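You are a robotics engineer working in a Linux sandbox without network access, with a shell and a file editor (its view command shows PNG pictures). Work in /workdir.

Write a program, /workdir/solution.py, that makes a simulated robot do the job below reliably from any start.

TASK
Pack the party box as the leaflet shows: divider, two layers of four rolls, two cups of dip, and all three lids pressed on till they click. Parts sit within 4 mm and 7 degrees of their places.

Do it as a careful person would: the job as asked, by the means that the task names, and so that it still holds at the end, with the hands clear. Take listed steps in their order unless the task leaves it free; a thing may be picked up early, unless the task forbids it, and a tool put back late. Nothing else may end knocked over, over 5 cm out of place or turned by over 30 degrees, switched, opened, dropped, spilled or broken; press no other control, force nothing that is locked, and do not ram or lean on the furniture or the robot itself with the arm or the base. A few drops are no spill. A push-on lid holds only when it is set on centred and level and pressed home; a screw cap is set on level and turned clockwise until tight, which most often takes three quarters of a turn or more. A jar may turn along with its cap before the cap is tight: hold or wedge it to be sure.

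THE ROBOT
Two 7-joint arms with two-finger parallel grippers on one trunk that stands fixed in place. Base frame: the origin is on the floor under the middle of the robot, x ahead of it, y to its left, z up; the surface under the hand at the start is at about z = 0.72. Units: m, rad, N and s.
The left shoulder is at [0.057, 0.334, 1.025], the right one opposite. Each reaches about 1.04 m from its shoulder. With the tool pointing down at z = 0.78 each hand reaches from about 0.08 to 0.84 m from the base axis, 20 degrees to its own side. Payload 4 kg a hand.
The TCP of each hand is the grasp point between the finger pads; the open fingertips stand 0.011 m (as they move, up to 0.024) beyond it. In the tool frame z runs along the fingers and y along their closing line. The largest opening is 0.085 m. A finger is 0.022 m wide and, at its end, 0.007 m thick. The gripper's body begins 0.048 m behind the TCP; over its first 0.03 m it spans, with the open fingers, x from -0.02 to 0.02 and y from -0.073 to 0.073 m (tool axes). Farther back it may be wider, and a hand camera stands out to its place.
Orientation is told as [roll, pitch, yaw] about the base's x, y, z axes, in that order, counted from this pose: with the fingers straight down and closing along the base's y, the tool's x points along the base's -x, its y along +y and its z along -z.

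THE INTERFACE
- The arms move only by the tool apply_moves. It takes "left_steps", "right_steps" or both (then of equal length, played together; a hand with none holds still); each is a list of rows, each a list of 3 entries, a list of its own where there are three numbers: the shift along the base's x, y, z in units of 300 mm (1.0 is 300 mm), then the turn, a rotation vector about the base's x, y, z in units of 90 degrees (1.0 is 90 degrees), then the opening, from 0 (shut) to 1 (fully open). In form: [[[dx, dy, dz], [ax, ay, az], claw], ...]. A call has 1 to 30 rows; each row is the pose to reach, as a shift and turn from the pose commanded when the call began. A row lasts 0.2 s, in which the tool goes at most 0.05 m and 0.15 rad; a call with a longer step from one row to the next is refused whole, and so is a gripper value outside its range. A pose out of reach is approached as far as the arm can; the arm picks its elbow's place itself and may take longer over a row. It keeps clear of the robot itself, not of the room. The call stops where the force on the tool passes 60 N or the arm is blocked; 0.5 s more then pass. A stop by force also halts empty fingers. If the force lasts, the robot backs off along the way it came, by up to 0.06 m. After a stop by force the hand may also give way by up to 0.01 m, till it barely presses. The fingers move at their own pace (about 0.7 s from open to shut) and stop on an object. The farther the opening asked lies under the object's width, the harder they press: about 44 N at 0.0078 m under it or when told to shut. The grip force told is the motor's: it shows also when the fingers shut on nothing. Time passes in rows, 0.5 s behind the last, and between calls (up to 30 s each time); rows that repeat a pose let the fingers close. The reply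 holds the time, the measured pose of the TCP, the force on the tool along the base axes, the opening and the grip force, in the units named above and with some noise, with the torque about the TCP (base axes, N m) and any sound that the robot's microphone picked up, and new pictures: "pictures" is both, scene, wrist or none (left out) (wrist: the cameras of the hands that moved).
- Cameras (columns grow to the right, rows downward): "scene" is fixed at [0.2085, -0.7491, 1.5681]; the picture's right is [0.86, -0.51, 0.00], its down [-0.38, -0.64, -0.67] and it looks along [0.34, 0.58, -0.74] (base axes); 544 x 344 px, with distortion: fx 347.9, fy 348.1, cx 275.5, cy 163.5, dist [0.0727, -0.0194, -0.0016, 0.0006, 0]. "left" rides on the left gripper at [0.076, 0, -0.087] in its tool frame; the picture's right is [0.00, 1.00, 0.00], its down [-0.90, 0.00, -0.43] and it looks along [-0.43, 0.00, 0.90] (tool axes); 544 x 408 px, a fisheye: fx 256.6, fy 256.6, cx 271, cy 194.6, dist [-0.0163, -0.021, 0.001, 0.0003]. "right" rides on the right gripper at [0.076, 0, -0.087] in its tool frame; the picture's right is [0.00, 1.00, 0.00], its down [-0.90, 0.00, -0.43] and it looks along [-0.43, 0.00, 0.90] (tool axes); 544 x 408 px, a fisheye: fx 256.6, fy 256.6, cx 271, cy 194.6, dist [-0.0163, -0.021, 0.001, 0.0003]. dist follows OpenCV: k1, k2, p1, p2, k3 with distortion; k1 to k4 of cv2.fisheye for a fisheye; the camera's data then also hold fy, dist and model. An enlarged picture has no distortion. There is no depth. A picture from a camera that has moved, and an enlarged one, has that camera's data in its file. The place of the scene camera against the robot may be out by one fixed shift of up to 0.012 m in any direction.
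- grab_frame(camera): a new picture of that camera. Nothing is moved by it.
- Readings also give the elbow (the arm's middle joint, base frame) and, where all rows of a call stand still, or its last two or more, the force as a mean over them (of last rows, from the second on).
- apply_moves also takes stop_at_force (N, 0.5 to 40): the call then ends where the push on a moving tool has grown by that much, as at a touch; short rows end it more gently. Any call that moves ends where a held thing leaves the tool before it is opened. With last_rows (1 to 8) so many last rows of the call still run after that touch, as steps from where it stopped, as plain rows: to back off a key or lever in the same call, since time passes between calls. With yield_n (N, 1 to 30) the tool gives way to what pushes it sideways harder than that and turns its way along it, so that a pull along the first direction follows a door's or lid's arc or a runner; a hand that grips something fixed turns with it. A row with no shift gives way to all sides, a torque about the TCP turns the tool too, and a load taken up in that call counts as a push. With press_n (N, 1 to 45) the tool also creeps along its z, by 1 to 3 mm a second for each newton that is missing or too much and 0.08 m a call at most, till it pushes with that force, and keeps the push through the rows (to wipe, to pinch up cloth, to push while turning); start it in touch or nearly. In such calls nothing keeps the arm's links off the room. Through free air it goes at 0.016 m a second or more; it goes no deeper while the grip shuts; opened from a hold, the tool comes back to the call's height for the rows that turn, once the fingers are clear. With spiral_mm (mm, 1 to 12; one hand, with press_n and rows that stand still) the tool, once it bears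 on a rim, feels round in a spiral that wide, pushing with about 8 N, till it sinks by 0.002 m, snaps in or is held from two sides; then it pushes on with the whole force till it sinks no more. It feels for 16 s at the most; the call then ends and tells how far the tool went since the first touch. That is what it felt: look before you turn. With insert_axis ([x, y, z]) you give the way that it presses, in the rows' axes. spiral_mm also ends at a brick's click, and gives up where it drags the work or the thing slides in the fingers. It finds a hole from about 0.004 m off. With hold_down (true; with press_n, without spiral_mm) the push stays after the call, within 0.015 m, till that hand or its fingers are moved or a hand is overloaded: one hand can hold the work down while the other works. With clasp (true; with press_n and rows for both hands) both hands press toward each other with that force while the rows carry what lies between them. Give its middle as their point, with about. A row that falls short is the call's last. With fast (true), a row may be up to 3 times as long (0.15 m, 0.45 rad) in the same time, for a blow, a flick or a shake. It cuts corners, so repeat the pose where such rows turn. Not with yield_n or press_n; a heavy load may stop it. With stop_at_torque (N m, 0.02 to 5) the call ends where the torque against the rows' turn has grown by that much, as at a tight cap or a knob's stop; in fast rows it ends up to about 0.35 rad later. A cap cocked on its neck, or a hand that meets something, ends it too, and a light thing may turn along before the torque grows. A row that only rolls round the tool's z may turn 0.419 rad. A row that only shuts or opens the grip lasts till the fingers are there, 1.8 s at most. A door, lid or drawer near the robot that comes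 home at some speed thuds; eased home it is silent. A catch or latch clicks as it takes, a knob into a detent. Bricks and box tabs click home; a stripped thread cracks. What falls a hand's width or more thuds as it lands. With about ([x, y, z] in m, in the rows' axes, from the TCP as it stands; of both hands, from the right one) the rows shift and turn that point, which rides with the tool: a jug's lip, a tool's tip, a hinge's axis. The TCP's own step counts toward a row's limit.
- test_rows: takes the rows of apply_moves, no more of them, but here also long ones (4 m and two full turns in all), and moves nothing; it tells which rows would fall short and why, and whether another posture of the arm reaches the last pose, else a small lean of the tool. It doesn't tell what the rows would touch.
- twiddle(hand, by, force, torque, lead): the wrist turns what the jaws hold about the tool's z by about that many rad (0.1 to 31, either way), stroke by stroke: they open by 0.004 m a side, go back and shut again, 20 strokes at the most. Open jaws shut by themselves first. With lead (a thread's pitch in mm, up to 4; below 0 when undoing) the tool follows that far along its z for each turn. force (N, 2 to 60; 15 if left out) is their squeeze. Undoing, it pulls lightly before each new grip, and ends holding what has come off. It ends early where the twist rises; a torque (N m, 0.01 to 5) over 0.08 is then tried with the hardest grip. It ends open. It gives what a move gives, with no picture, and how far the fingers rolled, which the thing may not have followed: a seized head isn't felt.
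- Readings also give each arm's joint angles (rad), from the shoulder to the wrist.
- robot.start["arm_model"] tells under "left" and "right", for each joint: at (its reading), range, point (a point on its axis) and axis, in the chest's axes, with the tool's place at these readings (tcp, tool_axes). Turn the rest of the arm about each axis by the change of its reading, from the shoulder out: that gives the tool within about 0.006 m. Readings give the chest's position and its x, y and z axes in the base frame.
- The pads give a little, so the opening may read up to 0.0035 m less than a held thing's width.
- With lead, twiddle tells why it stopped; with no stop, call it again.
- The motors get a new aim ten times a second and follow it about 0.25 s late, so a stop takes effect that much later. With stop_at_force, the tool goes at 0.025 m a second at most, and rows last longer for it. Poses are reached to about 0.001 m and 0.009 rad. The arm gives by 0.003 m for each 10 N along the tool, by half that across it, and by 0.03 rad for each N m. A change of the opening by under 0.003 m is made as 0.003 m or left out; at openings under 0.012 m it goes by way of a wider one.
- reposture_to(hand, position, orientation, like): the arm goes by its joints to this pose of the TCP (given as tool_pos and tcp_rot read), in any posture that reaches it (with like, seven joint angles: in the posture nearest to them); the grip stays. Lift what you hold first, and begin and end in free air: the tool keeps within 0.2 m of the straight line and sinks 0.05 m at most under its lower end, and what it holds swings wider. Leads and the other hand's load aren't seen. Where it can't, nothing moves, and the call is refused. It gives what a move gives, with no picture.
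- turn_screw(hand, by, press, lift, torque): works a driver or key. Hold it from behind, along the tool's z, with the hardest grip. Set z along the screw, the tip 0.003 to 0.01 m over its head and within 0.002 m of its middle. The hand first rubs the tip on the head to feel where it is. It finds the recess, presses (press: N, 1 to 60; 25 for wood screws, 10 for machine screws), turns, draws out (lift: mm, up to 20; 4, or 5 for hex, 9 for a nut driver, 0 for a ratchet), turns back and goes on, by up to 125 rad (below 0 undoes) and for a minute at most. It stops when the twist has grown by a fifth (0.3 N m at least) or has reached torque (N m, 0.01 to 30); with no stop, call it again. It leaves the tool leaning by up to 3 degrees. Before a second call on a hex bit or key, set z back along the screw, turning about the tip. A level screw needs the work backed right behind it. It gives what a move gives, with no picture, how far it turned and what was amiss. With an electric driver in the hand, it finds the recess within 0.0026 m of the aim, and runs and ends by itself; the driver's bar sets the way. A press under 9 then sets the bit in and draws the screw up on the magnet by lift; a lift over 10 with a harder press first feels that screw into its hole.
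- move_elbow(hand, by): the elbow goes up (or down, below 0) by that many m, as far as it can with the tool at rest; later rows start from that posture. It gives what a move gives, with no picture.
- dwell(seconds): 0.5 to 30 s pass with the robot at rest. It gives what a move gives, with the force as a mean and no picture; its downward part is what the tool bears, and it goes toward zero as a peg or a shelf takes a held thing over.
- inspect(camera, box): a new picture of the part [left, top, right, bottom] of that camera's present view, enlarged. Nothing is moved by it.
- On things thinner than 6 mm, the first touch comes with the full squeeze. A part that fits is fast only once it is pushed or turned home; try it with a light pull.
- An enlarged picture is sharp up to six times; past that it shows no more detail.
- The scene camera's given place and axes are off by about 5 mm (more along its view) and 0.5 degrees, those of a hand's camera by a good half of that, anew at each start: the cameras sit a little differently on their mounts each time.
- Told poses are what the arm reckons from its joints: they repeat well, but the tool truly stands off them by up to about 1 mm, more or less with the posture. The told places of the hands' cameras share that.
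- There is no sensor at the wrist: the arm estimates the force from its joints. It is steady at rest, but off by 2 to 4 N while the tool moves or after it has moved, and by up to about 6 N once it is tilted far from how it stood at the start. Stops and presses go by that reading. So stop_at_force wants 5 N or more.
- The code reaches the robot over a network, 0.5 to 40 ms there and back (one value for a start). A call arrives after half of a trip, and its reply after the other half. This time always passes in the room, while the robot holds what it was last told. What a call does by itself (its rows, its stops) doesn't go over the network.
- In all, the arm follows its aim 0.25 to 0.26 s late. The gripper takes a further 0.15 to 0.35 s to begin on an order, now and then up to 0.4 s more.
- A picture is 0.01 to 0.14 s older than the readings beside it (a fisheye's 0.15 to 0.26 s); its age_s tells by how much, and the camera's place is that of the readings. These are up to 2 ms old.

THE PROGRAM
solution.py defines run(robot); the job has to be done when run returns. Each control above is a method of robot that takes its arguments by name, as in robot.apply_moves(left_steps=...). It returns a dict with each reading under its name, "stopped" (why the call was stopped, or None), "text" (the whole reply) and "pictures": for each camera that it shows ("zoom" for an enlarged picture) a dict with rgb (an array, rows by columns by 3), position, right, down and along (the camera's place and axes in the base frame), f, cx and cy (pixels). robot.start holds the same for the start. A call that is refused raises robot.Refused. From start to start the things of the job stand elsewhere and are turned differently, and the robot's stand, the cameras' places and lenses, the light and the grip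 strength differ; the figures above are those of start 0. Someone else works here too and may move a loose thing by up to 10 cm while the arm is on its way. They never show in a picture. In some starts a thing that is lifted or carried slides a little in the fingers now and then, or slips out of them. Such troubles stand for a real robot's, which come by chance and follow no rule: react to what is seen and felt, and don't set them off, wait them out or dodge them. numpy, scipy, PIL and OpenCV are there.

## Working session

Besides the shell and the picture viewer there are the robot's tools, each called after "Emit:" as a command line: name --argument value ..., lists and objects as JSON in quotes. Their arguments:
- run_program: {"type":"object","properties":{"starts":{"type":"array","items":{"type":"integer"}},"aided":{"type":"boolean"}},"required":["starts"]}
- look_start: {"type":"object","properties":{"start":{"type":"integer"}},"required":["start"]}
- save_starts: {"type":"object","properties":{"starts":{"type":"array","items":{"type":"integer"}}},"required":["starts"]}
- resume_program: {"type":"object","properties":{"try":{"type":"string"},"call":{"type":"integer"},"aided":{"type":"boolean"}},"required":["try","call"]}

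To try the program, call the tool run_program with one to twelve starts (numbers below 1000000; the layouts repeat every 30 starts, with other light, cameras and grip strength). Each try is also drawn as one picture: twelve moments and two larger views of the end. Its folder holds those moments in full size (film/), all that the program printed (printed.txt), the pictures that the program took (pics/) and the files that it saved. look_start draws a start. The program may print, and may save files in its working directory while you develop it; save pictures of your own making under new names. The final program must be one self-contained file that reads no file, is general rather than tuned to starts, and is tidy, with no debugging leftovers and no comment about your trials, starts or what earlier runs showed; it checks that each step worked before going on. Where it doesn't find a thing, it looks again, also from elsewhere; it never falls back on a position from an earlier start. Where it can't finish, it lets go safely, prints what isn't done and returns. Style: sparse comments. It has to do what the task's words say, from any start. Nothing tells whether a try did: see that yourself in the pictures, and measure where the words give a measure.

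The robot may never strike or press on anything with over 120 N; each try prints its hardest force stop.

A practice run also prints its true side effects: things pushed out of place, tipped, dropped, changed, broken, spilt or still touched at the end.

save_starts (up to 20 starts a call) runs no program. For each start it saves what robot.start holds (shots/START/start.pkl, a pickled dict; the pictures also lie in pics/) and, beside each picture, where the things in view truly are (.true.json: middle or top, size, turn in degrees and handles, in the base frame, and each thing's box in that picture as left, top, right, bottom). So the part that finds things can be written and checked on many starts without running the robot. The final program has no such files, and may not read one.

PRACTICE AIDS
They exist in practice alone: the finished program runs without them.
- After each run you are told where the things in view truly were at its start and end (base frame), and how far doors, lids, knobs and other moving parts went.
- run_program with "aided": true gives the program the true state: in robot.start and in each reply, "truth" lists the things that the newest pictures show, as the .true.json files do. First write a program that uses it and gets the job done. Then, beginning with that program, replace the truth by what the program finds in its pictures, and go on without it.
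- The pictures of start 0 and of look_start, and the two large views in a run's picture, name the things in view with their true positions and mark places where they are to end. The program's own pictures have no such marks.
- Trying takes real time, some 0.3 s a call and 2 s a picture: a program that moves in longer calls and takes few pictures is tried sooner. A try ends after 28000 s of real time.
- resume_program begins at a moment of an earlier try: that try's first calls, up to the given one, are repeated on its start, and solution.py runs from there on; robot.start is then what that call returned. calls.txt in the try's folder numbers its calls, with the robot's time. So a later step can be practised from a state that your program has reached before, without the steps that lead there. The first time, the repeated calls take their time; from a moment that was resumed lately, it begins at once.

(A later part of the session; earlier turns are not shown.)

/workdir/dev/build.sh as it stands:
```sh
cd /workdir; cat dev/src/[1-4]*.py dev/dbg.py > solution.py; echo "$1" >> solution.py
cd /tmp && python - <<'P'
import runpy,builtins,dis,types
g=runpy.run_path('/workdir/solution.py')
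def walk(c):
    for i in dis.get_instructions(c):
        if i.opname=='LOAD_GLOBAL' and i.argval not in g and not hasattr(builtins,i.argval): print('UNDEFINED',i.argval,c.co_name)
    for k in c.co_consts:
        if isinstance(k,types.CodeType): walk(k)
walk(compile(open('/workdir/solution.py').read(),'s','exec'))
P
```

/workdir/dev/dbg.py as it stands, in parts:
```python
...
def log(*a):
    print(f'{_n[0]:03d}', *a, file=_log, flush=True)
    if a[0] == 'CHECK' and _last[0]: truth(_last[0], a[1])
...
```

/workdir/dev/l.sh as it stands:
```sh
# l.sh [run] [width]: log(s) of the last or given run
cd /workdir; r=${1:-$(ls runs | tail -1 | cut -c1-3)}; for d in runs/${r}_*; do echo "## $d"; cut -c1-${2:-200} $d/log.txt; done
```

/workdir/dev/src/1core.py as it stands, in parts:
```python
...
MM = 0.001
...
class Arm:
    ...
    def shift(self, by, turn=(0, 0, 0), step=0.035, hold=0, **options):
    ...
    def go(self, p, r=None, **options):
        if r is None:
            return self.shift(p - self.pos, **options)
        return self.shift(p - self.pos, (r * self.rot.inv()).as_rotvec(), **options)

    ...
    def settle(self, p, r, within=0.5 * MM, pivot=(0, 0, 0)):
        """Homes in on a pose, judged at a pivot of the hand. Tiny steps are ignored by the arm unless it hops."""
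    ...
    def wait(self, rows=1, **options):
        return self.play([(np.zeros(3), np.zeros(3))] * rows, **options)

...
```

Emit:
run_program --starts '[0,3,14]' --aided true

```text
start 0: the program ran to its end; ended at 497 s after 350 calls; force stops 0; side effects: pb roll2 broken; pb roll4 broken; pb roll6 broken; picture: runs/029_start0/film.png
truly, at the start (base frame, m): party box middle [0.577, -0.145, 0.751], turned -84.0 degrees; divider middle [0.505, -0.537, 0.751], turned -90.0 degrees; fluted liner middle [0.668, -0.345, 0.737], turned -90.0 degrees; fried party roll middle [0.667, 0.275, 0.734], turned 0.0 degrees; fried party roll middle [0.667, 0.22, 0.734], turned 0.0 degrees; fried party roll middle [0.667, 0.165, 0.734], turned 0.0 degrees; fried party roll middle [0.667, 0.11, 0.734], turned 0.0 degrees; fluted liner middle [0.668, -0.495, 0.737], turned -90.0 degrees; fried party roll middle [0.56, 0.275, 0.734], turned 0.0 degrees; fried party roll middle [0.56, 0.22, 0.734], turned 0.0 degrees; fried party roll middle [0.56, 0.165, 0.734], turned 0.0 degrees; fried party roll middle [0.56, 0.11, 0.734], turned 0.0 degrees; dip cup middle [0.468, 0.269, 0.742], turned -90.0 degrees; dip cup middle [0.468, 0.196, 0.742], turned -90.0 degrees; cup lid middle [0.468, 0.123, 0.728], turned -90.0 degrees; cup lid middle [0.468, 0.05, 0.728], turned -90.0 degrees
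truly, at the end (base frame, m): party box middle [0.578, -0.144, 0.751], turned -83.0 degrees; divider middle [0.582, -0.179, 0.751], turned -83.0 degrees; fluted liner middle [0.574, -0.11, 0.737], turned -84.0 degrees; fried party roll middle [0.59, -0.156, 0.767], turned 6.0 degrees; fried party roll middle [0.667, 0.166, 0.734], turned 0.0 degrees; fluted liner middle [0.574, -0.11, 0.763], turned -84.0 degrees; fried party roll middle [0.56, 0.275, 0.734], turned 1.0 degrees; fried party roll middle [0.56, 0.165, 0.734], turned 0.0 degrees; dip cup middle [0.468, 0.269, 0.742], turned -90.0 degrees; dip cup middle [0.468, 0.196, 0.742], turned -90.0 degrees; cup lid middle [0.468, 0.123, 0.728], turned -90.0 degrees; cup lid middle [0.468, 0.05, 0.728], turned -90.0 degrees; party box lid middle [0.505, -0.387, 0.737], turned -90.0 degrees
Stopped: no roll to be found. Not done: roll 2 of layer 2, roll 3 of layer 2, roll 4 of layer 2, cup 1, cup 2, cup lid 1, cup lid 2, box lid

start 3: the program ran to its end; ended at 322 s after 237 calls; force stops 0; side effects: pb liner1 is still touched; picture: runs/029_start3/film.png
truly, at the start (base frame, m): party box middle [0.385, -0.13, 0.751], turned -90.0 degrees; divider middle [0.307, -0.529, 0.751], turned -88.0 degrees; fluted liner middle [0.464, -0.332, 0.737], turned -88.0 degrees; fried party roll middle [0.458, 0.274, 0.734], turned 1.0 degrees; fried party roll middle [0.459, 0.219, 0.734], turned 1.0 degrees; fried party roll middle [0.46, 0.164, 0.734], turned 1.0 degrees; fried party roll middle [0.461, 0.109, 0.734], turned 1.0 degrees; fluted liner middle [0.469, -0.482, 0.737], turned -88.0 degrees; fried party roll middle [0.351, 0.273, 0.734], turned 1.0 degrees; fried party roll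 middle [0.352, 0.218, 0.734], turned 1.0 degrees; fried party roll middle [0.353, 0.163, 0.734], turned 1.0 degrees; fried party roll middle [0.354, 0.108, 0.734], turned 1.0 degrees; dip cup middle [0.259, 0.266, 0.742], turned -89.0 degrees; dip cup middle [0.26, 0.193, 0.742], turned -89.0 degrees; cup lid middle [0.261, 0.12, 0.728], turned -89.0 degrees; cup lid middle [0.262, 0.047, 0.728], turned -89.0 degrees
truly, at the end (base frame, m): party box middle [0.387, -0.13, 0.751], turned -90.0 degrees; divider middle [0.387, -0.165, 0.751], turned -90.0 degrees; fluted liner middle [0.387, -0.096, 0.737], turned -90.0 degrees; fried party roll middle [0.458, 0.274, 0.734], turned 1.0 degrees; fried party roll middle [0.459, 0.219, 0.734], turned 1.0 degrees; fried party roll middle [0.387, -0.05, 0.736], turned 0.0 degrees; fried party roll middle [0.396, -0.111, 0.741], turned -1.0 degrees; fluted liner middle [0.499, -0.5, 1.26], turned -90.0 degrees; fried party roll middle [0.351, 0.273, 0.734], turned 1.0 degrees; fried party roll middle [0.352, 0.218, 0.734], turned 1.0 degrees; fried party roll middle [0.395, -0.081, 0.741], turned -1.0 degrees; fried party roll middle [0.396, -0.142, 0.741], turned 5.0 degrees; dip cup middle [0.259, 0.266, 0.742], turned -89.0 degrees; dip cup middle [0.26, 0.193, 0.742], turned -89.0 degrees; cup lid middle [0.261, 0.12, 0.728], turned -89.0 degrees; cup lid middle [0.262, 0.047, 0.728], turned -89.0 degrees
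Stopped: the liner does not go in. Not done: liner 2, roll 1 of layer 2, roll 2 of layer 2, roll 3 of layer 2, roll 4 of layer 2, cup 1, cup 2, cup lid 1, cup lid 2, box lid

start 14: the program ran to its end; ended at 821 s after 649 calls; force stops 4, the hardest at 65 N; side effects: none; picture: runs/029_start14/film.png
truly, at the start (base frame, m): party box middle [0.583, -0.242, 0.751], turned -93.0 degrees; divider middle [0.505, -0.637, 0.751], turned -90.0 degrees; fluted liner middle [0.668, -0.445, 0.737], turned -90.0 degrees; fried party roll middle [0.667, 0.175, 0.734], turned 0.0 degrees; fried party roll middle [0.667, 0.12, 0.734], turned 0.0 degrees; fried party roll middle [0.667, 0.065, 0.734], turned 0.0 degrees; fried party roll middle [0.667, 0.01, 0.734], turned 0.0 degrees; fluted liner middle [0.668, -0.595, 0.737], turned -90.0 degrees; fried party roll middle [0.56, 0.175, 0.734], turned 0.0 degrees; fried party roll middle [0.56, 0.12, 0.734], turned 0.0 degrees; fried party roll middle [0.56, 0.065, 0.734], turned 0.0 degrees; fried party roll middle [0.56, 0.01, 0.734], turned 0.0 degrees; dip cup middle [0.468, 0.169, 0.742], turned -90.0 degrees; dip cup middle [0.468, 0.096, 0.742], turned -90.0 degrees; cup lid middle [0.468, 0.023, 0.728], turned -90.0 degrees; cup lid middle [0.468, -0.05, 0.728], turned -90.0 degrees
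truly, at the end (base frame, m): party box middle [0.587, -0.241, 0.751], turned -92.0 degrees; divider middle [0.586, -0.276, 0.751], turned -92.0 degrees; fluted liner middle [0.59, -0.206, 0.737], turned -92.0 degrees; fried party roll middle [0.589, -0.159, 0.762], turned -2.0 degrees; fried party roll middle [0.59, -0.191, 0.762], turned -5.0 degrees; fried party roll middle [0.59, -0.221, 0.762], turned -3.0 degrees; fluted liner middle [0.589, -0.207, 0.763], turned -94.0 degrees; fried party roll middle [0.582, -0.251, 0.762], turned -4.0 degrees; dip cup middle [0.554, -0.309, 0.742], turned -92.0 degrees; dip cup middle [0.615, -0.31, 0.742], turned -57.0 degrees; cup lid middle [0.554, -0.309, 0.758], turned -137.0 degrees; cup lid middle [0.615, -0.31, 0.758], turned -45.0 degrees; party box lid middle [0.587, -0.241, 0.789], turned -93.0 degrees
```

```bash
cd /workdir; cut -c1-170 runs/029_start14/log.txt
```

```text
000 == finding the box 0.0
001 sighted box 0 []
002 sighted box 0 []
003 sighted box 0 []
004 sighted box 1 [[693.2 -576.7 782.0 a0.5 s0.62]]
010 mount right [-4.3 10.9  3.7] [ 2.34 -0.34  3.22] [700.5 -580.9 782.0 a-2.6 s0.19] [0.15 0.29 0.1  0.09 0.24 0.25]
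011 sighted box 0 []
012 sighted box 1 [[582.0 -239.3 782.0 a86.9 s0.82]]
018 mount right [-1.   2.8 -6.2] [ 0.04 -0.14  0.13] [583.4 -241.5 782.0 a86.7 s1.00] [1.   1.   1.   0.99 1.   1.  ]
018 ribs [[90, 90, 90, 90, 90, 90], [-5, 0, -18, -2, -7, -2]]
024 mount left [ 3.2 -1.4 -0.9] [ 0.14 -0.71 -0.11] [582.9 -241.9 782.0 a86.7 s0.99] [1.   1.   1.   1.   0.96 0.99]
024 ribs [[90, 90, 90, 90, 90, 90], [-3, -5, 6, -8, -6, -3]]
024 == divider 84.5
024 sighted divider 0 []
026 sighted divider 1 [[505.2 -636.8 778.0 a0.2 s1.00]]
028 near divider [504.6 -636.7 778.0 a180.0 s1.00] [-0.4  0.2  0. ] pitch 0
028 grip 0.0029 27.8
029 held divider [0.3 0.2 0. ] [-0.   0.  -0.1] 1.0
030   box [-0.28  0.04] 0.01 1.0
030 held divider [0.2 0.4 0. ] [-0.  -0.   0.1] 1.0
030 lowered -1.8 [1.8 1.  2.3] False
031   box [ 0.27 -0.2 ] 0.07 1.0
032 held divider [-0.2  0.  -0. ] [0.  0.  0.2] 1.0
032   box [-0.46  0.02] -0.08 1.0
032   try 0.0 0.0 [-0.2, -0.32] 761.4 in
032 lowered -0.1 [1.5 0.8 3.5] False
033 CHECK divider [-35.    0.5  -4. ] [0.  0.  0.1] 0.81
       true (-34 0 -31 a0 t0)
033 == liner 1 172.0
033 sighted liner 2 [[668.7 -443.0 750.0 a-0.2 s0.85], [668.6 -593.4 750.0 a-0.0 s0.85]]
035 near liner [668.2 -444.0 750.0 a180.1 s0.95] [0.3 0.7 0. ] pitch 0
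035 grip 0.0029 27.5
036 held liner [ 0.2 -0.   1.4] [-0.4 -0.2 -0. ] 0.81
037   box [-0.37  0.02] -0.06 0.99
037 held liner [-0.  -0.  -0.1] [-0.1  0.1 -0. ] 0.82
037 lowered 1.1 [0.5 1.5 6.2] False
038 CHECK liner [ 34.9   0.2 -31.3] [-0.4  0.   0.2] 0.91
       true (35 -0 -45 a0 t0)
038 == roll 1 of layer 1 205.5
038 sighted roll 9 [[668.7 11.0 734.0 a0.2 s0.81], [668.6 121.5 734.0 a0.2 s0.81], [668.7 66.3 734.0 a0.2 s0.81], [668.5 177.0 734.0 a0.2 s0.81], [557.8 66.2 734.0 a0.0 s
040 near roll [558.5 10.1 734.0 a180.1 s1.00] [-0.2 -0.2  0. ] pitch 0
040 grip 0.0187 2.5
041 held roll [ 11.    0.8 -15.1] [-0.  -9.7  0. ] 1.0
042   box [0.49 0.01] 0.04 0.73
042 release [-0.1 -1.1  0.2] None 0.0187 2.2
043 CHECK roll [ -9.6  -8.3 -53.1] [0.  0.  2.4] 1.0
       true (-10 -10 -41 a2 t8)
043 == roll 2 of layer 1 235.8
045 near roll [558.3 65.2 734.0 a180.0 s1.00] [-0.3  0.2  0. ] pitch 0
045 grip 0.0192 2.0
046 held roll [  7.7  -0.  -12.6] [-0.  -9.2  0.2] 1.0
047   box [-0.2  0.2] 0.03 1.0
047 release [ 0.2  0.2 -0.5] None 0.0192 1.6
048 CHECK roll [ 22.1   3.7 -55.2] [0.  0.  1.7] 1.0
       true (21 1 -46 a2 t0) (-10 -6 -46 a1 t0)
048 == roll 3 of layer 1 260.3
050 near roll [558.5 120.0 734.0 a180.2 s1.00] [-0.9 -1.8  0. ] pitch 0
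050 grip 0.0187 2.4
051 held roll [ 14.7   0.4 -20.2] [  0.  -12.8  -0.1] 1.0
052   box [-0.14  0.21] 0.0 1.0
052 release [-0.5 -1.  -0.9] None 0.0185 2.8
053 CHECK roll [ 54.4 -10.6 -54.2] [0.  0.  3.8] 1.0
       true (51 -12 -41 a2 t8) (21 1 -46 a2 t0) (-10 -6 -46 a1 t0)
053 == roll 4 of layer 1 290.0
055 near roll [665.7 10.4 734.0 a180.1 s1.00] [0.2 0.2 0. ] pitch 0
055 grip 0.0192 1.7
056 held roll [ 10.5   0.7 -15.3] [  0.  -10.1  -0. ] 1.0
057   box [-0.34  0.18] 0.01 1.0
057 release [-0.3 -0.2  0.1] None 0.0192 1.6
058 CHECK roll [ 87.3  -2.  -54.8] [0.  0.  0.3] 1.0
       true (83 -4 -46 a0 t72) (51 -12 -41 a2 t8) (21 1 -46 a1 t0) (-10 -6 -46 a1 t0)
058 == liner 2 317.3
060 near liner [668.2 -594.6 750.0 a180.0 s0.78] [-0.2 -0.1  0. ] pitch 0
060 grip 0.0029 27.6
061 held liner [-0.4  1.  -5.8] [-0.1 -0.5  0.2] 0.8
062   box [-0.2   0.23] -0.06 1.0
062 held liner [ 0.1 -0.  -0.2] [-0.5  0.4 -0.2] 0.81
062 lowered 4.3 [0.1 0.  1.2] True
063 held liner [-0.1 -0.3  0.2] [-0.4  0.8  0.2] 0.81
064   box [-0.41  0.22] -0.02 1.0
064 held liner [-0.   0.3  0.1] [-0.3  0.2 -0.1] 0.82
064 lowered 2.5 [ 1.4  0.9 -0.5] True
065 held liner [ 0.2 -0.2 -0.4] [0.3 0.6 0.2] 0.79
066   box [-0.36  0.04] -0.02 1.0
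066 held liner [-0.   0.2  0.4] [-0.5  0.2 -0.1] 0.82
066 lowered 1.1 [-1.2 -1.   7.3] False
067 CHECK liner [35.4  0.2 -5.3] [-0.2  0.  -0.1] 0.94
       true (35 -2 -45 a0 t0) (35 -0 -19 a0 t0)
067 == roll 1 of layer 2 366.4
068 search roll 0.19 [522.1 -641.8 734.0 a-0.2 s0.00] []
069 search roll 0.34 [522.1 -641.8 734.0 a-0.2 s0.00] []
071 near roll [558.6 175.0 734.0 a180.1 s1.00] [ 0.  -0.2  0. ] pitch 0
071 grip 0.0187 2.4
072 held roll [  8.2   0.4 -13.6] [ 0.  -9.9 -0. ] 1.0
073   box [-0.17  0.55] 0.05 1.0
073 release [-0.5  0.3 -0.5] None 0.0187 2.4
074 CHECK roll [ -9.8   6.9 -27.8] [ 0.   0.  -0.7] 1.0
       true (83 -4 -46 a0 t72) (-10 4 -20 a-1 t0) (51 -1 -46 a1 t0) (21 1 -46 a2 t0) (-10 -7 -46 a1 t0)
074 == roll 2 of layer 2 405.5
076 near roll [665.6 64.9 734.0 a180.1 s1.00] [ 0.  -0.3  0. ] pitch 2
076 grip 0.0192 2.0
077 held roll [  8.    0.4 -13.3] [ 0.  -9.6 -0. ] 1.0
078   box [-0.35  0.31] 0.09 1.0
078 release [0.7 0.  0.3] None 0.0192 1.3
079 CHECK roll [ 20.8  -6.6 -24.6] [0.  0.  1.4] 1.0
       true (19 -8 -15 a1 t8) (83 -4 -46 a0 t72) (-10 4 -20 a-1 t0) (51 -1 -46 a1 t0) (21 1 -46 a2 t0) (-10 -7 -46 a1 t0)
079 == roll 3 of layer 2 432.9
081 near roll [666.0 119.9 734.0 a180.2 s1.00] [0.  0.2 0. ] pitch 8
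081 grip 0.0192 1.8
082 held roll [  5.6  -0.7 -11.6] [ 0.  -8.4  0.4] 1.0
083   box [-0.25  0.21] -0.0 1.0
083 release [ 0.1 -0.   0.4] None 0.0192 1.7
084 CHECK roll [ 51.7   0.  -27.5] [ 0.   0.  -1.7] 1.0
       true (50 -1 -20 a-2 t0) (19 -8 -15 a1 t8) (83 -4 -46 a0 t72) (-10 4 -20 a-1 t0) (51 -1 -46 a1 t0) (21 1 -46 a2 t0) (-10 -7 -46 a1 t0)
084 == roll 4 of layer 2 463.7
086 near roll [666.0 174.9 734.0 a180.3 s1.00] [0.1 0.1 0. ] pitch 4
086 grip 0.0185 2.5
087 held roll [  8.9  -0.9 -13.9] [ -0.  -10.1   0.7] 1.0
088   box [-0.07 -0.06] -0.03 0.99
088 release [-0.1 -0.1  0.1] None 0.0185 1.8
089 CHECK roll [ 84.8   2.3 -26.3] [ 0.   0.  -0.2] 1.0
       true (82 1 -20 a0 t36) (50 -2 -20 a-3 t0) (19 -3 -20 a-1 t0) (83 -4 -46 a0 t72) (-10 3 -20 a-2 t0) (51 -1 -46 a1 t0) (21 1 -46 a2 t0) (-10 -7 -46 a1 t0)
089 == cup 1 490.7
089 sighted cup 2 [[468.2 97.5 760.0 a0.0 s0.77], [467.6 171.0 760.0 a0.0 s0.74]]
091 near cup [466.8 96.4 760.0 a150.0 s0.97] [-1.1  0.5  0. ] pitch 0
091 grip 0.0491 13.9
092 held cup [ 0.  -0.3  0.2] [-0.2  0.2 -0. ] 0.91
093   box [ 0.43 -0.07] 0.06 1.0
094 held cup [ 0.2  0.3 -1. ] [-0.3 -1.2  0. ] 0.96
094 release [-68.6 -30.1 -31.9] [ 0.1  0.1 -0. ] None
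096   box [-0.05  0.3 ] 0.11 1.0
097 cup [-68.34 -31.74 -22.  ] 1.0
097 == cup 2 532.7
099 near cup [466.9 168.7 760.0 a180.0 s0.97] [-0.7 -0.2  0. ] pitch 0
099 grip 0.0497 13.0
100 held cup [-0.   0.4  0.2] [0.1 0.6 0. ] 0.84
101   box [0.46 0.05] 0.13 0.94
102 held cup [ 0.4 -0.2 -0.5] [-0.2 -1.3  0. ] 0.97
102 release [-67.8  30.1 -30.5] [ 0.5  0.2 -0. ] None
104   box [-0.03 -0.08] 0.09 0.91
105 cup [-67.88  28.36 -22.  ] 0.98
105 == cup lid 1 566.5
105 sighted cup lid 2 [[467.8 23.9 733.0 a0.0 s0.98], [467.9 -49.2 733.0 a0.0 s0.82]]
107 near cup lid [467.6 -49.9 733.0 a135.0 s0.80] [-0.3  0.3  0. ] pitch 0
107 grip 0.0564 16.8
109 held cup lid [ 0.4 -0.3 -0.2] [ 0.2 -0.2  0. ] 0.9
110   box [-0.28  0.06] 0.1 0.86
111 cup [-68.38 -31.59 -22.  ] 0.99
112   box [0.61 0.14] -0.09 0.94
113 held cup lid [-0.1  0.2 -0.3] [-0.1 -0.4  0. ] 0.91
113 drop [ 0.19  0.02 27.61] [-0.1  0.2  0. ]
115 lid [ 3.7  -0.21 19.84] [ 0.5 22.5] 0.76
115   touch -4.5 False [0.9 0.8 0.9]
115   slid [ 1.4  1.1 -0.2]
117 lid [-6.34 -0.13 -3.37] [-0.4 -8.8] 0.51
117   touch 11.9 True [-2.4  0.3  4.6]
117   slid [-2.1 -0.6  2.5]
119 lid [-5.41 -0.89  6.97] [  3.1 -12.5] 0.87
119   touch -2.2 False [0.2 0.  6.3]
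119   slid [0.3 0.3 4.1]
121 lid [0.28 1.22 4.33] [-0. -0.] 1.0
121 HEARD snap
121   push 761.7 [-2.7  1.1 18. ] True
123 lid [1.15 0.71 3.17] [-0.  0.] 0.99
123 == cup lid 2 692.8
125 near cup lid [467.8 22.5 733.0 a225.0 s0.79] [-0.2 -0.6  0. ] pitch 0
125 grip 0.0564 17.1
127 held cup lid [-0.4 -0.  -0.4] [ 0.  -0.3 -0. ] 0.84
128   box [-0.27 -0.22] 0.02 0.98
129 cup [-67.72  28.71 -22.  ] 0.99
130   box [0.6  0.27] 0.06 0.8
131 held cup lid [0.2 0.  0.3] [-0.1 -0.2  0. ] 0.92
131 drop [-0.02 -0.03 27.84] [ 0.1  0.1 -0. ]
133 lid [-0.47  0.24  4.5 ] [-3.9  0.5] 0.99
133   touch -1.0 False [-0.1  0.1  6.1]
133   slid [0.7 2.  6.3]
135 lid [-0.7  -1.1   4.54] [-0.  0.] 0.97
135 HEARD snap
135   push 761.6 [-1.3  1.3 24.9] True
137 lid [-1.2  -1.8   3.22] [-0.  0.] 0.96
137 == box lid 756.6
137 sighted box lid 1 [[505.2 -485.5 749.0 a90.0 s0.95]]
139 near box lid [505.3 -486.4 749.0 a90.0 s0.89] [0.7 0.7 0. ] pitch 0
139 grip 0.014 33.2
140 search box 0.19 [586.4 -240.8 782.0 a87.4 s0.78] [[586.4 -240.8 782.0 a87.4 s0.78]]
140 held box lid [-2.1 -2.7 -0.1] [ 2.1 -2.  -0.8] 0.92
141   box [-0.18 -0.12] -0.05 1.0
141 held box lid [2.2 0.2 0.3] [-0.9  1.9  0.7] 1.0
142 lowered 0.3 [0.9 0.7 4.9] False
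144 search box 0.19 [585.5 -240.9 782.0 a87.7 s0.73] [[585.5 -240.9 782.0 a87.7 s0.73]]
144 CHECK box lid [-0.2 -0.8 17.3] [ 0.  -0.5 -0.2] 0.89
       true
144 HEARD snap
144   push 801.4 [-5.3  1.6 30.8] True
145 search box 0.19 [586.3 -240.0 782.0 a87.6 s0.78] [[586.3 -240.0 782.0 a87.6 s0.79]]
145 CHECK box lid [-1.1 -1.  17.4] [-0.  -0.2 -0.1] 0.96
       true
```

View /workdir/runs/029_start14/film.png

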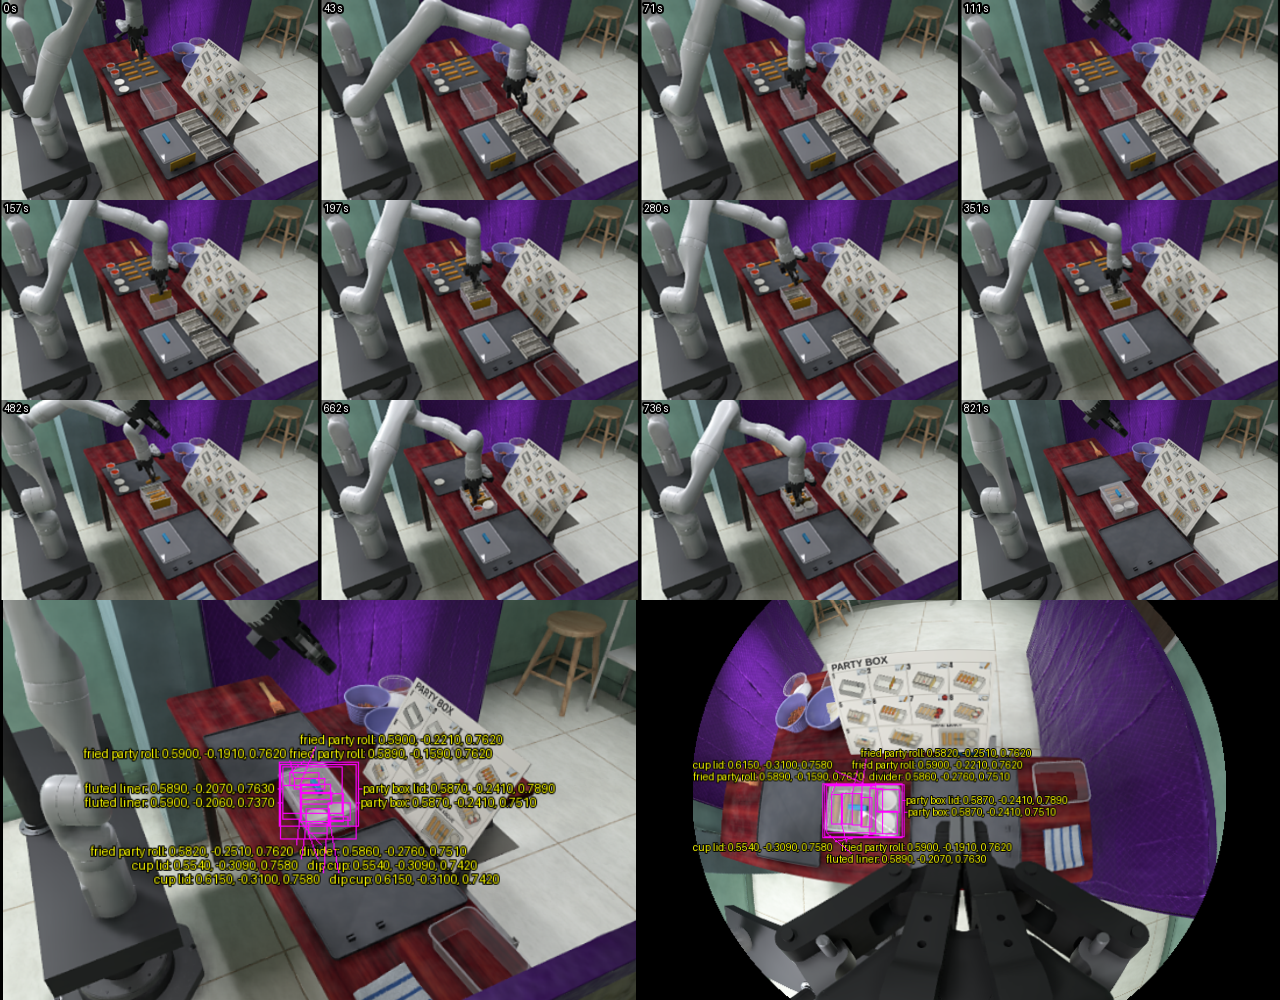

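```bash
cd /workdir; sed -n '/roll 1 of layer 1/,$p' runs/029_start0/log.txt | cut -c1-150; echo; sed -n '/roll 1 of layer 1/,$p' runs/029_start3/log.txt | cut -c1-150 | grep -v "  box\|near"; grep -n -i "stop" runs/029_start14/calls.txt | grep -v "stop_at" | head; head -c 600 runs/029_start14/calls.txt
```

```text
027 == roll 1 of layer 1 143.2
027 sighted roll 9 [[474.6 -703.3 734.0 a5.2 s0.81], [669.0 108.7 734.0 a-0.0 s0.81], [561.7 219.5 734.0 a-0.0 s0.81], [561.8 164.3 734.0 a0.1 s0.81],
029 near roll [559.4 108.1 734.0 a180.1 s1.00] [-0.1 -0.2  0. ] pitch 0
029 grip 0.0175 3.6
030 held roll [ 11.3   0.7 -15.8] [ -0.  -11.2   0. ] 0.95
031   box [ 0.32 -0.03] -0.01 0.95
031 release [-0.1  0.1  0.3] None 0.0175 3.4
032 CHECK roll [-10.6   5.9 -53.7] [ 0.   0.  -1.2] 1.0
       true (-11 4 -46 a-2 t0)
032 == roll 2 of layer 1 172.2
033 search roll 0.19 [480.4 -708.8 734.0 a4.1 s0.35] []
034 search roll 0.34 [475.8 -708.1 734.0 a3.3 s0.39] []
036 near roll [666.6 111.5 734.0 a180.3 s1.00] [-0.3  0.   0. ] pitch 0
036 grip 0.0192 1.5
037 box [578.9 -143.3 782.0 a96.7 s0.99] 3.293025789831356
037 held roll [ 13.5  -1.3 -16.4] [-0.  -7.7  0.5] 1.0
038   box [-0.09 -0.04] 0.17 1.0
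038 release [ 0.4  0.4 -0.2] None 0.0192 1.3
039 CHECK roll [ 20.6  -0.7 -54.6] [0.  0.  0.5] 0.65
       true (20 -12 -41 a-1 t8) (-11 4 -46 a-2 t0)
039 == roll 3 of layer 1 216.6
041 near roll [559.3 166.3 734.0 a180.3 s1.00] [-0.4  0.   0. ] pitch 0
041 grip 0.012 14.3
041 SLIP roll [0.5595 0.1661 0.7542] None
042 search roll 0.19 [560.1 163.9 734.0 a180.6 s0.44] [[668.8 277.6 734.0 a1.6 s1.00], [669.0 222.9 734.0 a2.3 s1.00], [559.3 277.2 734.0 a179.6 s0.89
044 near roll [559.2 221.2 734.0 a180.3 s1.00] [-0.3 -0.   0. ] pitch 0
044 grip 0.0187 1.8
045 held roll [  6.9  -0.1 -11.6] [-0.  -9.   0.5] 1.0
046   box [-0.7   0.15] 0.09 0.91
046 release [-0.1  0.7 -0.1] None 0.0187 1.9
047 CHECK roll [ 52.4   4.6 -53.2] [ 0.   0.  -0.4] 1.0
       true (20 -12 -41 a0 t8) (51 3 -46 a-1 t0) (-10 4 -46 a-2 t0)
047 == roll 4 of layer 1 261.8
049 sighted roll 4 [[668.2 222.3 734.0 a0.4 s0.81], [668.8 167.0 734.0 a0.2 s0.81], [668.2 277.4 734.0 a0.1 s0.81], [560.8 277.3 734.0 a0.2 s0.81]]
051 near roll [666.2 166.4 734.0 a180.4 s1.00] [-0.3  0.1  0. ] pitch 0
051 grip 0.0125 15.1
051 SLIP roll [0.6659 0.167  0.7536] None
052 search roll 0.19 [666.7 164.6 734.0 a180.7 s0.46] [[558.4 277.7 734.0 a178.1 s1.00], [666.5 221.9 734.0 a-0.1 s0.87], [666.3 277.3 734.0 a179.6 s0
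054 near roll [666.3 221.3 734.0 a180.4 s1.00] [-0.1 -0.1  0. ] pitch 0
054 grip 0.0192 1.8
055 held roll [  6.    0.4 -10.6] [-0.  -8.8  0.5] 1.0
056   box [-0.99 -0.14] 0.03 0.78
056 release [-0.2  0.6 -0.1] None 0.0192 1.1
057 CHECK roll [ 85.8  -2.1 -53.4] [0.  0.  0.1] 1.0
       true (82 -4 -46 a0 t72) (19 -11 -41 a0 t8) (50 3 -46 a-1 t0) (-11 4 -46 a-2 t0)
057 == liner 2 313.4
057 sighted liner 1 [[670.1 -492.7 750.0 a0.5 s0.97]]
059 near liner [667.6 -496.5 750.0 a180.0 s0.73] [ 0. -0.  0.] pitch 0
059 grip 0.0027 38.0
059 SLIP liner [ 0.6675 -0.4962  0.8358] stopped in row 4 (right hand): the held thing left the tool; the commanded pose is now the measured one
061 near liner [666.1 -496.7 750.0 a179.9 s0.73] [ 0.2 -0.1  0. ] pitch 0
061 grip 0.0027 38.5
062 box [577.7 -145.9 782.0 a96.5 s1.00] 3.3544403986686464
062 held liner [0.1 0.2 1. ] [-0.2 -0.1 -0.1] 0.88
063   box [-0.39 -0.07] 0.0 0.95
063 held liner [-0.1  0.3  0.4] [0.1 0.  0. ] 0.89
063 lowered 2.9 [-1.   3.8  5.2] False
064 held liner [-0.1 -0.2 -0.3] [ 0.2  0.3 -0. ] 0.91
065   box [-0.14 -0.35] -0.02 0.99
065 held liner [-0.4  0.1  0.1] [-0.1  0.1  0. ] 0.93
065 lowered 4.1 [-0.8  1.3  1.7] True
066 held liner [ 0.7  0.1 -0. ] [ 0.2  0.2 -0. ] 0.9
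067   box [-0.42 -0.22] -0.0 1.0
067 held liner [-0.3  0.  -0.1] [-0.1 -0.  -0.1] 0.93
067 lowered 0.7 [-2.6  1.6  4.3] False
068 CHECK liner [34.9 -0.2 -5.5] [-0.2 -0.1 -0.1] 0.96
       true (34 -0 -45 a-1 t0) (34 -0 -19 a0 t0)
068 == roll 1 of layer 2 382.8
070 sighted roll 2 [[669.5 275.0 734.0 a0.1 s0.81], [562.2 275.1 734.0 a0.0 s0.81]]
072 near roll [559.3 276.0 734.0 a180.4 s1.00] [-0.3 -0.   0. ] pitch 2
072 grip 0.012 14.2
072 SLIP roll [0.559  0.276  0.7545] None
073 search roll 0.19 [559.9 273.4 734.0 a180.8 s0.44] [[668.9 277.3 734.0 a2.4 s1.00]]
075 near roll [666.3 276.3 734.0 a180.3 s1.00] [-0.2  0.2  0. ] pitch 2
075 grip 0.0187 1.6
076 box [579.2 -142.9 782.0 a96.8 s0.99] 3.3108494131545156
076 held roll [ 14.1  -1.4 -18.8] [-0.  -9.3  0.6] 1.0
077   box [-0.09  0.32] -0.04 0.96
077 release [-0.6  0.  -0.1] None 0.0187 1.3
078 CHECK roll [-12.7   2.3 -21.3] [ 0.   0.  -1.2] 0.61
       true (-13 -10 -15 a-1 t37) (82 -4 -46 a0 t72) (18 1 -46 a-1 t0) (50 3 -46 a-1 t0) (-11 4 -46 a-2 t0)
078 == roll 2 of layer 2 440.1
080 sighted roll 0 []
083 sighted roll 1 [[788.6 375.9 734.0 a179.5 s0.85]]
084 search roll 0.19 [787.7 374.8 734.0 a179.6 s0.00] []
085 search roll 0.34 [788.6 375.9 734.0 a179.5 s0.00] [[839.2 418.4 734.0 a0.1 s0.76]]
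086 search roll 0.19 [839.2 418.4 734.0 a180.1 s0.00] []
087 search roll 0.34 [839.2 418.4 734.0 a180.1 s0.00] [[846.7 435.6 734.0 a-0.1 s0.78]]
088 search roll 0.19 [851.1 439.3 734.0 a180.4 s0.52] []
091 sighted roll 0 []

027 == roll 1 of layer 1 145.8
027 sighted roll 9 [[459.8 164.9 734.0 a0.6 s0.81], [458.9 220.1 734.0 a0.4 s0.81], [458.2 275.3 734.0 a0.5 s0.81], [348.0 274.3 734.0 a0.2 s0.81], [4
029 grip 0.0189 2.5
030 held roll [ 10.1   0.7 -14.7] [  0.  -10.4  -0.1] 1.0
031 release [-0.  -0.1 -0.2] None 0.0189 2.6
032 CHECK roll [-11.   -8.4 -52.7] [0.  0.  4.7] 1.0
       true (-10 -10 -41 a5 t8)
032 == roll 2 of layer 1 172.5
034 grip 0.0192 2.0
035 held roll [  9.7   1.  -13.4] [ 0.  -8.3 -0.4] 1.0
036 release [-0.3  0.2 -0.5] None 0.0192 1.9
037 CHECK roll [ 21.4  -8.3 -52. ] [0.  0.  0.2] 1.0
       true (20 -9 -41 a0 t8) (-10 -10 -41 a5 t8)
037 == roll 3 of layer 1 199.4
039 grip 0.0183 2.9
040 held roll [  9.7  -0.1 -15.2] [  0.1 -11.9  -0.5] 1.0
041 release [ 0.4 -0.4 -0.1] None 0.0183 2.8
042 CHECK roll [ 52.6  -7.6 -52.3] [0.  0.  1.3] 1.0
       true (20 -9 -41 a0 t8) (50 -9 -41 a0 t8) (-10 -10 -41 a5 t8)
042 == roll 4 of layer 1 227.6
044 grip 0.0192 1.9
045 held roll [  6.4   0.1 -10.4] [-0.  -9.2  0.1] 1.0
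046 release [ 0.  -0.2  0.1] None 0.0192 1.4
047 CHECK roll [ 84.5   1.1 -54.3] [ 0.   0.  -0.8] 1.0
       true (81 0 -46 a0 t36) (19 -10 -41 a0 t8) (49 -9 -41 a0 t8) (-12 -10 -41 a5 t8)
047 == liner 2 258.0
049 grip 0.0027 24.7
050 held liner [-0.6  0.2  1.5] [-0.5 -0.3  0.1] 0.73
051 held liner [ 0.1 -0.5  0.4] [ 0.4  0.5 -0.2] 0.81
051 lowered 4.8 [ 0.7 -1.2  0.6] True
052 held liner [-0.2  0.2 -0. ] [-0.4  0.7  0.2] 0.77
053 held liner [ 0.1  0.5 -0.1] [ 0.2  0.4 -0.1] 0.77
053 lowered 5.4 [ 1.1 -0.6 -1. ] True
054 held liner [ 0.4 -0.1  0.2] [-0.   0.9  0. ] 0.79
055 held liner [ 0.2 -0.6  0. ] [ 0.4  0.4 -0.1] 0.8
055 lowered 4.8 [0.9 0.  2. ] True
056 held liner [-0.2  0.6 -0. ] [-0.4  0.7  0.1] 0.77
057 held liner [-0.2 -0.5 -0.1] [ 0.2  0.4 -0. ] 0.8
057 lowered 4.5 [ 1.9 -1.   1.7] True
1 8.2 s reposture_to
2 16.7 s reposture_to
3 18.4 s apply_moves
4 18.4 s grab_frame
5 22.0 s apply_moves
6 22.0 s grab_frame
7 25.5 s apply_moves
8 25.5 s grab_frame
9 29.7 s apply_moves
10 29.7 s grab_frame
11 34.1 s apply_moves
12 34.2 s grab_frame
13 37.3 s apply_moves
14 37.3 s grab_frame
15 40.5 s apply_moves
16 40.5 s grab_frame
17 43.0 s apply_moves
18 43.0 s grab_frame
19 46.2 s apply_moves
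20 46.2 s grab_frame
21 49.3 s apply_moves
22 49.4 s grab_frame
23 55.7 s apply_moves
24 55.7 s grab_frame
25 60.3 s apply_moves
26 60.3 s grab_frame
27 64.5 s apply_moves
28 64.5 s grab_frame
29 67
```

```bash
cd /workdir; awk '$2>214 && $2<243' runs/029_start0/calls.txt | tr '\n' ';'; echo;  awk '$2>160 && $2<200' runs/029_start0/calls.txt | tr '\n' ';'; grep -h "grip 0.01[0-9]* [0-9]" runs/0[12]*/log.txt runs/0[01]*/printed.txt 2>/dev/null | awk '{print $3,$4}' | sort | uniq -c | tr '\n' ';'
```

```text
141 214.7 s apply_moves;142 216.6 s apply_moves;143 216.6 s grab_frame;144 220.0 s apply_moves;145 220.1 s grab_frame;146 221.5 s apply_moves;147 223.1 s apply_moves;148 223.1 s grab_frame;149 223.8 s apply_moves;150 225.0 s apply_moves;151 225.9 s apply_moves;152 227.0 s apply_moves;153 228.2 s apply_moves;154 229.5 s apply_moves;155 230.4 s apply_moves;156 231.7 s apply_moves;157 233.4 s apply_moves;158 233.5 s grab_frame;159 235.6 s apply_moves;160 235.6 s grab_frame;161 236.6 s apply_moves;162 238.1 s apply_moves;163 238.1 s grab_frame;164 238.9 s apply_moves;165 240.0 s apply_moves;166 241.1 s apply_moves;167 242.1 s apply_moves;
99 160.4 s apply_moves;100 160.4 s grab_frame;101 161.4 s apply_moves;102 162.8 s apply_moves;103 162.8 s grab_frame;104 163.8 s apply_moves;105 164.7 s apply_moves;106 167.6 s apply_moves;107 169.1 s apply_moves;108 170.2 s apply_moves;109 172.2 s apply_moves;110 172.2 s grab_frame;111 177.0 s apply_moves;112 177.0 s grab_frame;113 179.8 s apply_moves;114 179.8 s grab_frame;115 181.0 s apply_moves;116 183.8 s apply_moves;117 188.3 s apply_moves;118 188.3 s grab_frame;119 189.8 s apply_moves;120 191.3 s apply_moves;121 191.3 s grab_frame;122 192.1 s apply_moves;123 193.4 s apply_moves;124 194.3 s apply_moves;125 195.3 s apply_moves;126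 196.2 s apply_moves;127 197.1 s apply_moves;128 198.2 s apply_moves;129 199.4 s apply_moves;      1 0.012 14.2;      1 0.012 14.3;      1 0.0125 15.1;      1 0.014 33.2;      1 0.0175 3.6;      1 0.0183 2.9;      1 0.0185 2.5;      1 0.0187 1.6;      1 0.0187 1.8;      2 0.0187 2.4;      1 0.0187 2.5;      1 0.0189 2.5;      1 0.0192 1.5;      1 0.0192 1.7;      2 0.0192 1.8;      1 0.0192 1.9;      3 0.0192 2.0;
```

```bash
cd /workdir; cat > dev/x_gr.py <<'P'
def run(robot):
    a=Arm(robot,'left'); 
    if abs(a.pos[2]-0.754)>0.01: a=Arm(robot,'right')
    log(a.side,a.pos,a.width)
    def g(w,rows=1):
        t=a.reply['clock']; a.opening=w*MM; a.wait(rows); return f"{w}:{a.width*1e3:.1f}/{a.squeeze:.1f}({a.reply['clock']-t:.1f})"
    log(g(26),g(22),g(18.7)); log(a.reply['text'])
    for i in range(6): log(g(34),g(26),g(22),g(18.7),g(18.7))
    for i in range(6): log(g(34),g(26),g(22.3),g(19),g(19))
    for i in range(6): log(g(34),g(26),g(18.7),g(18.7))
    for i in range(6): log(g(34),g(26),g(22,4),g(18.7,5),g(18.7))
    a.opening=.034; a.wait(); a.shift(.05*Z)
    for i in range(8): log('air',g(34),g(26),g(22),g(18.7),g(18.7))
P
bash dev/build.sh "$(cat dev/x_gr.py)"
```

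```text
(no output)
```

Emit:
resume_program --try "029_start0" --call 150

```text
start 0: the program ran to its end; ended at 397 s after 159 calls; force stops 0; side effects: pb roll6 broken; picture: runs/030_start0/film.png
truly, at the start (base frame, m): party box middle [0.577, -0.145, 0.751], turned -84.0 degrees; divider middle [0.505, -0.537, 0.751], turned -90.0 degrees; fluted liner middle [0.668, -0.345, 0.737], turned -90.0 degrees; fried party roll middle [0.667, 0.275, 0.734], turned 0.0 degrees; fried party roll middle [0.667, 0.22, 0.734], turned 0.0 degrees; fried party roll middle [0.667, 0.165, 0.734], turned 0.0 degrees; fried party roll middle [0.667, 0.11, 0.734], turned 0.0 degrees; fluted liner middle [0.668, -0.495, 0.737], turned -90.0 degrees; fried party roll middle [0.56, 0.275, 0.734], turned 0.0 degrees; fried party roll middle [0.56, 0.22, 0.734], turned 0.0 degrees; fried party roll middle [0.56, 0.165, 0.734], turned 0.0 degrees; fried party roll middle [0.56, 0.11, 0.734], turned 0.0 degrees; dip cup middle [0.468, 0.269, 0.742], turned -90.0 degrees; dip cup middle [0.468, 0.196, 0.742], turned -90.0 degrees; cup lid middle [0.468, 0.123, 0.728], turned -90.0 degrees; cup lid middle [0.468, 0.05, 0.728], turned -90.0 degrees
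truly, at the end (base frame, m): party box middle [0.578, -0.145, 0.751], turned -83.0 degrees; divider middle [0.582, -0.179, 0.751], turned -83.0 degrees; fluted liner middle [0.574, -0.11, 0.737], turned -84.0 degrees; fried party roll middle [0.667, 0.275, 0.734], turned 0.0 degrees; fried party roll middle [0.667, 0.22, 0.734], turned 0.0 degrees; fried party roll middle [0.667, 0.165, 0.734], turned 0.0 degrees; fried party roll middle [0.588, -0.124, 0.741], turned 6.0 degrees; fluted liner middle [0.668, -0.495, 0.737], turned -90.0 degrees; fried party roll middle [0.56, 0.275, 0.734], turned 0.0 degrees; fried party roll middle [0.56, 0.22, 0.734], turned 0.0 degrees; fried party roll middle [0.56, 0.166, 0.734], turned 0.0 degrees; fried party roll middle [0.575, -0.156, 0.736], turned 5.0 degrees; dip cup middle [0.468, 0.269, 0.742], turned -90.0 degrees; dip cup middle [0.468, 0.196, 0.742], turned -90.0 degrees; cup lid middle [0.468, 0.123, 0.728], turned -90.0 degrees; cup lid middle [0.468, 0.05, 0.728], turned -90.0 degrees
```

```bash
cd /workdir; bash dev/l.sh "" 400
```

```text
## runs/030_start0
000 left [0.5585 0.1667 0.7536] 0.0335
000 26:25.5/0.0(1.1) 22:21.5/0.1(1.2) 18.7:12.5/15.5(1.2)
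000 clock: 228.5
left_tool_pos: [0.5585, 0.1666, 0.7539]
left_tcp_rot: [0.005, -0.003, -3.134]
left_wrist_force: [-0.2, 0.4, -0.7]
left_mean force: [-0.2, 0.37, -0.44]
left_torque: [-0.13, -0.08, -0.11]
left_gripper_width: 0.0125
left_gripper_force: 15.5
left_joint angles: [0.208, 0.869, -0.171, 1.562, 0.187, 0.728, -0.466]
left_elbow: [0.375, 0.2691, 1.297]
right_tool_pos: [0.4803, -0.5004, 1.2803]
right_tcp_rot: [-0.004, 0.691, -3.142]
right_wrist_force: [0.5, 1.6, -0.7]
right_mean force: [0.51, 1.63, -0.73]
right_torque: [-0.28, -0.01, -0.1]
right_gripper_width: 0.024
right_gripper_force: 0.0
right_joint angles: [-0.744, -0.056, -0.077, 1.389, -0.435, 1.262, 0.684]
right_elbow: [0.039, -0.318, 1.4452]
left joints allow a turn about the tool's z of: [4.189, -3.491]
chest position: [-0.0, -0.0001, 1.0248]
chest axes: [[1.0, 0.0, 0.0], [0.0, 1.0, 0.0], [0.0, 0.0, 1.0]]
000 34:34.5/0.1(1.2) 26:26.5/0.0(1.1) 22:22.5/0.1(1.1) 18.7:18.5/0.1(1.2) 18.7:18.5/0.1(0.7)
000 34:34.5/0.1(1.2) 26:26.5/0.1(1.1) 22:22.5/0.1(1.1) 18.7:18.5/0.0(1.2) 18.7:18.5/0.1(0.8)
000 34:34.5/0.2(1.1) 26:26.5/0.2(1.1) 22:22.5/0.2(1.1) 18.7:18.5/0.1(1.3) 18.7:18.5/0.1(0.7)
000 34:34.5/0.0(1.1) 26:26.5/0.1(1.1) 22:22.5/0.0(1.2) 18.7:18.5/0.1(1.2) 18.7:18.5/0.2(0.7)
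000 34:34.5/0.0(1.1) 26:26.5/0.0(1.0) 22:22.5/0.1(0.9) 18.7:18.5/0.1(1.2) 18.7:18.5/0.2(0.7)
000 34:34.5/0.0(1.1) 26:26.5/0.0(1.2) 22:22.5/0.1(0.9) 18.7:18.5/0.0(1.2) 18.7:18.5/0.0(0.8)
000 34:34.5/0.0(1.1) 26:26.5/0.0(1.1) 22.3:22.5/0.0(1.1) 19:19.2/0.1(1.2) 19:19.2/0.1(0.8)
000 34:34.5/0.0(1.1) 26:26.5/0.1(1.1) 22.3:22.5/0.0(1.0) 19:19.2/0.1(1.2) 19:19.2/0.0(0.7)
000 34:34.5/0.0(1.3) 26:26.5/0.0(1.2) 22.3:22.5/0.1(1.1) 19:19.2/0.1(1.2) 19:19.2/0.1(0.7)
000 34:34.5/0.2(1.3) 26:26.5/0.0(1.2) 22.3:22.5/0.0(0.9) 19:19.2/0.1(1.2) 19:19.2/0.1(0.7)
000 34:34.5/0.1(1.2) 26:26.5/0.1(1.1) 22.3:22.5/0.1(0.9) 19:19.2/0.0(1.2) 19:19.2/0.0(0.8)
000 34:34.5/0.0(1.1) 26:26.5/0.1(1.1) 22.3:22.5/0.0(1.1) 19:19.2/0.2(1.3) 19:19.2/0.1(0.7)
000 34:34.5/0.1(1.1) 26:26.5/0.2(1.1) 18.7:18.5/0.1(1.1) 18.7:18.5/0.0(0.8)
000 34:34.5/0.0(1.1) 26:26.5/0.1(1.3) 18.7:18.5/0.0(1.1) 18.7:18.5/0.1(0.8)
000 34:34.5/0.0(1.1) 26:26.5/0.0(1.1) 18.7:18.5/0.0(1.1) 18.7:18.5/0.0(0.8)
000 34:34.5/0.0(1.1) 26:26.5/0.0(1.1) 18.7:18.5/0.0(1.1) 18.7:18.5/0.1(0.8)
000 34:34.5/0.0(1.1) 26:26.5/0.1(1.1) 18.7:18.5/0.1(1.1) 18.7:18.5/0.1(0.8)
000 34:34.5/0.0(1.1) 26:26.5/0.0(1.1) 18.7:18.5/0.1(0.9) 18.7:18.5/0.1(0.7)
000 34:34.5/0.1(1.2) 26:26.5/0.1(1.1) 22:22.5/0.1(1.7) 18.7:18.5/0.0(1.5) 18.7:18.5/0.1(0.8)
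000 34:34.5/0.0(1.1) 26:26.5/0.1(1.1) 22:22.5/0.1(1.8) 18.7:18.5/0.2(1.5) 18.7:18.5/0.0(0.7)
000 34:34.5/0.0(1.1) 26:26.5/0.0(1.1) 22:22.5/0.0(1.8) 18.7:18.5/0.0(1.5) 18.7:18.5/0.2(0.7)
000 34:34.5/0.0(1.1) 26:26.5/0.0(1.2) 22:22.5/0.1(1.5) 18.7:18.5/0.0(1.5) 18.7:18.5/0.0(0.7)
000 34:34.5/0.1(1.2) 26:26.5/0.0(1.1) 22:22.5/0.0(1.5) 18.7:18.5/0.1(1.5) 18.7:18.5/0.1(0.8)
000 34:34.5/0.1(1.1) 26:26.5/0.0(1.1) 22:22.5/0.0(1.5) 18.7:18.5/0.0(1.6) 18.7:18.5/0.0(0.7)
000 air 34:34.5/0.1(0.8) 26:26.5/0.2(1.1) 22:22.5/0.0(1.1) 18.7:18.5/0.1(1.3) 18.7:18.5/0.0(0.7)
000 air 34:34.5/0.1(1.2) 26:26.5/0.1(1.1) 22:22.5/0.0(1.1) 18.7:18.5/0.1(1.3) 18.7:18.5/0.0(0.7)
000 air 34:34.5/0.1(0.9) 26:26.5/0.0(1.3) 22:22.5/0.0(1.1) 18.7:18.5/0.1(1.3) 18.7:18.5/0.1(0.7)
000 air 34:34.5/0.1(1.3) 26:26.5/0.0(1.1) 22:22.5/0.0(1.0) 18.7:18.5/0.0(1.2) 18.7:18.5/0.0(0.7)
000 air 34:34.5/0.1(1.1) 26:26.5/0.1(1.2) 22:22.5/0.1(0.9) 18.7:18.5/0.0(1.2) 18.7:18.5/0.2(0.7)
000 air 34:34.5/0.1(1.2) 26:26.5/0.1(0.9) 22:22.5/0.0(1.1) 18.7:18.5/0.1(1.2) 18.7:18.5/0.0(0.8)
000 air 34:34.5/0.1(1.1) 26:26.5/0.0(1.1) 22:22.5/0.1(0.9) 18.7:18.5/0.0(1.3) 18.7:18.5/0.1(0.7)
000 air 34:34.5/0.1(1.1) 26:26.5/0.2(1.1) 22:22.5/0.1(0.9) 18.7:18.5/0.1(1.3) 18.7:18.5/0.0(0.7)
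```

```bash
cd /workdir; cat > dev/x_gr.py <<'P'
def run(robot):
    a=Arm(robot,'left'); r=a.rot; a.opening=.034
    rolls=[(559.3,221.2),(559.3,276),(666.2,166.4),(666.3,221.3),(666.3,276.3)]
    def g(w):
        a.opening=w*MM; a.wait(); return f"{w}:{a.width*1e3:.1f}/{a.squeeze:.1f}"
    def nxt():
        a.opening=.034; a.shift(.04*Z); x,y=rolls.pop(0); p=np.array([x,y,753.8])*MM
        a.go(p+.04*Z,r); a.go(p,r,step=.01); a.settle(p,r); log('next',a.pos)
    seqs=[(26,19.2),(34,26,19.2),(24,34,26,19.2),(34,26,18.7),(24,34,26,18.7),(34,23,18.7),(34,26,22,18.7),(24,34,26,22,18.7),(34,26,21.5,18.7),(34,26,21,18.7),
          (34,26,18.2),(34,26,17.7),(34,18.7),(34,26,17.2),(34,26,16.7),(34,26,16.2),(34,26,15.7),(34,26,22,19.5),(34,26,20.5,17.3),(34,26,20,17),(34,26,19.5,19,18.5,18)]
    for s in seqs:
        log(*[g(w) for w in s])
        if a.width<.0145:
            if not rolls: break
            nxt()
P
bash dev/build.sh "$(cat dev/x_gr.py)"
```

```text
(no output)
```

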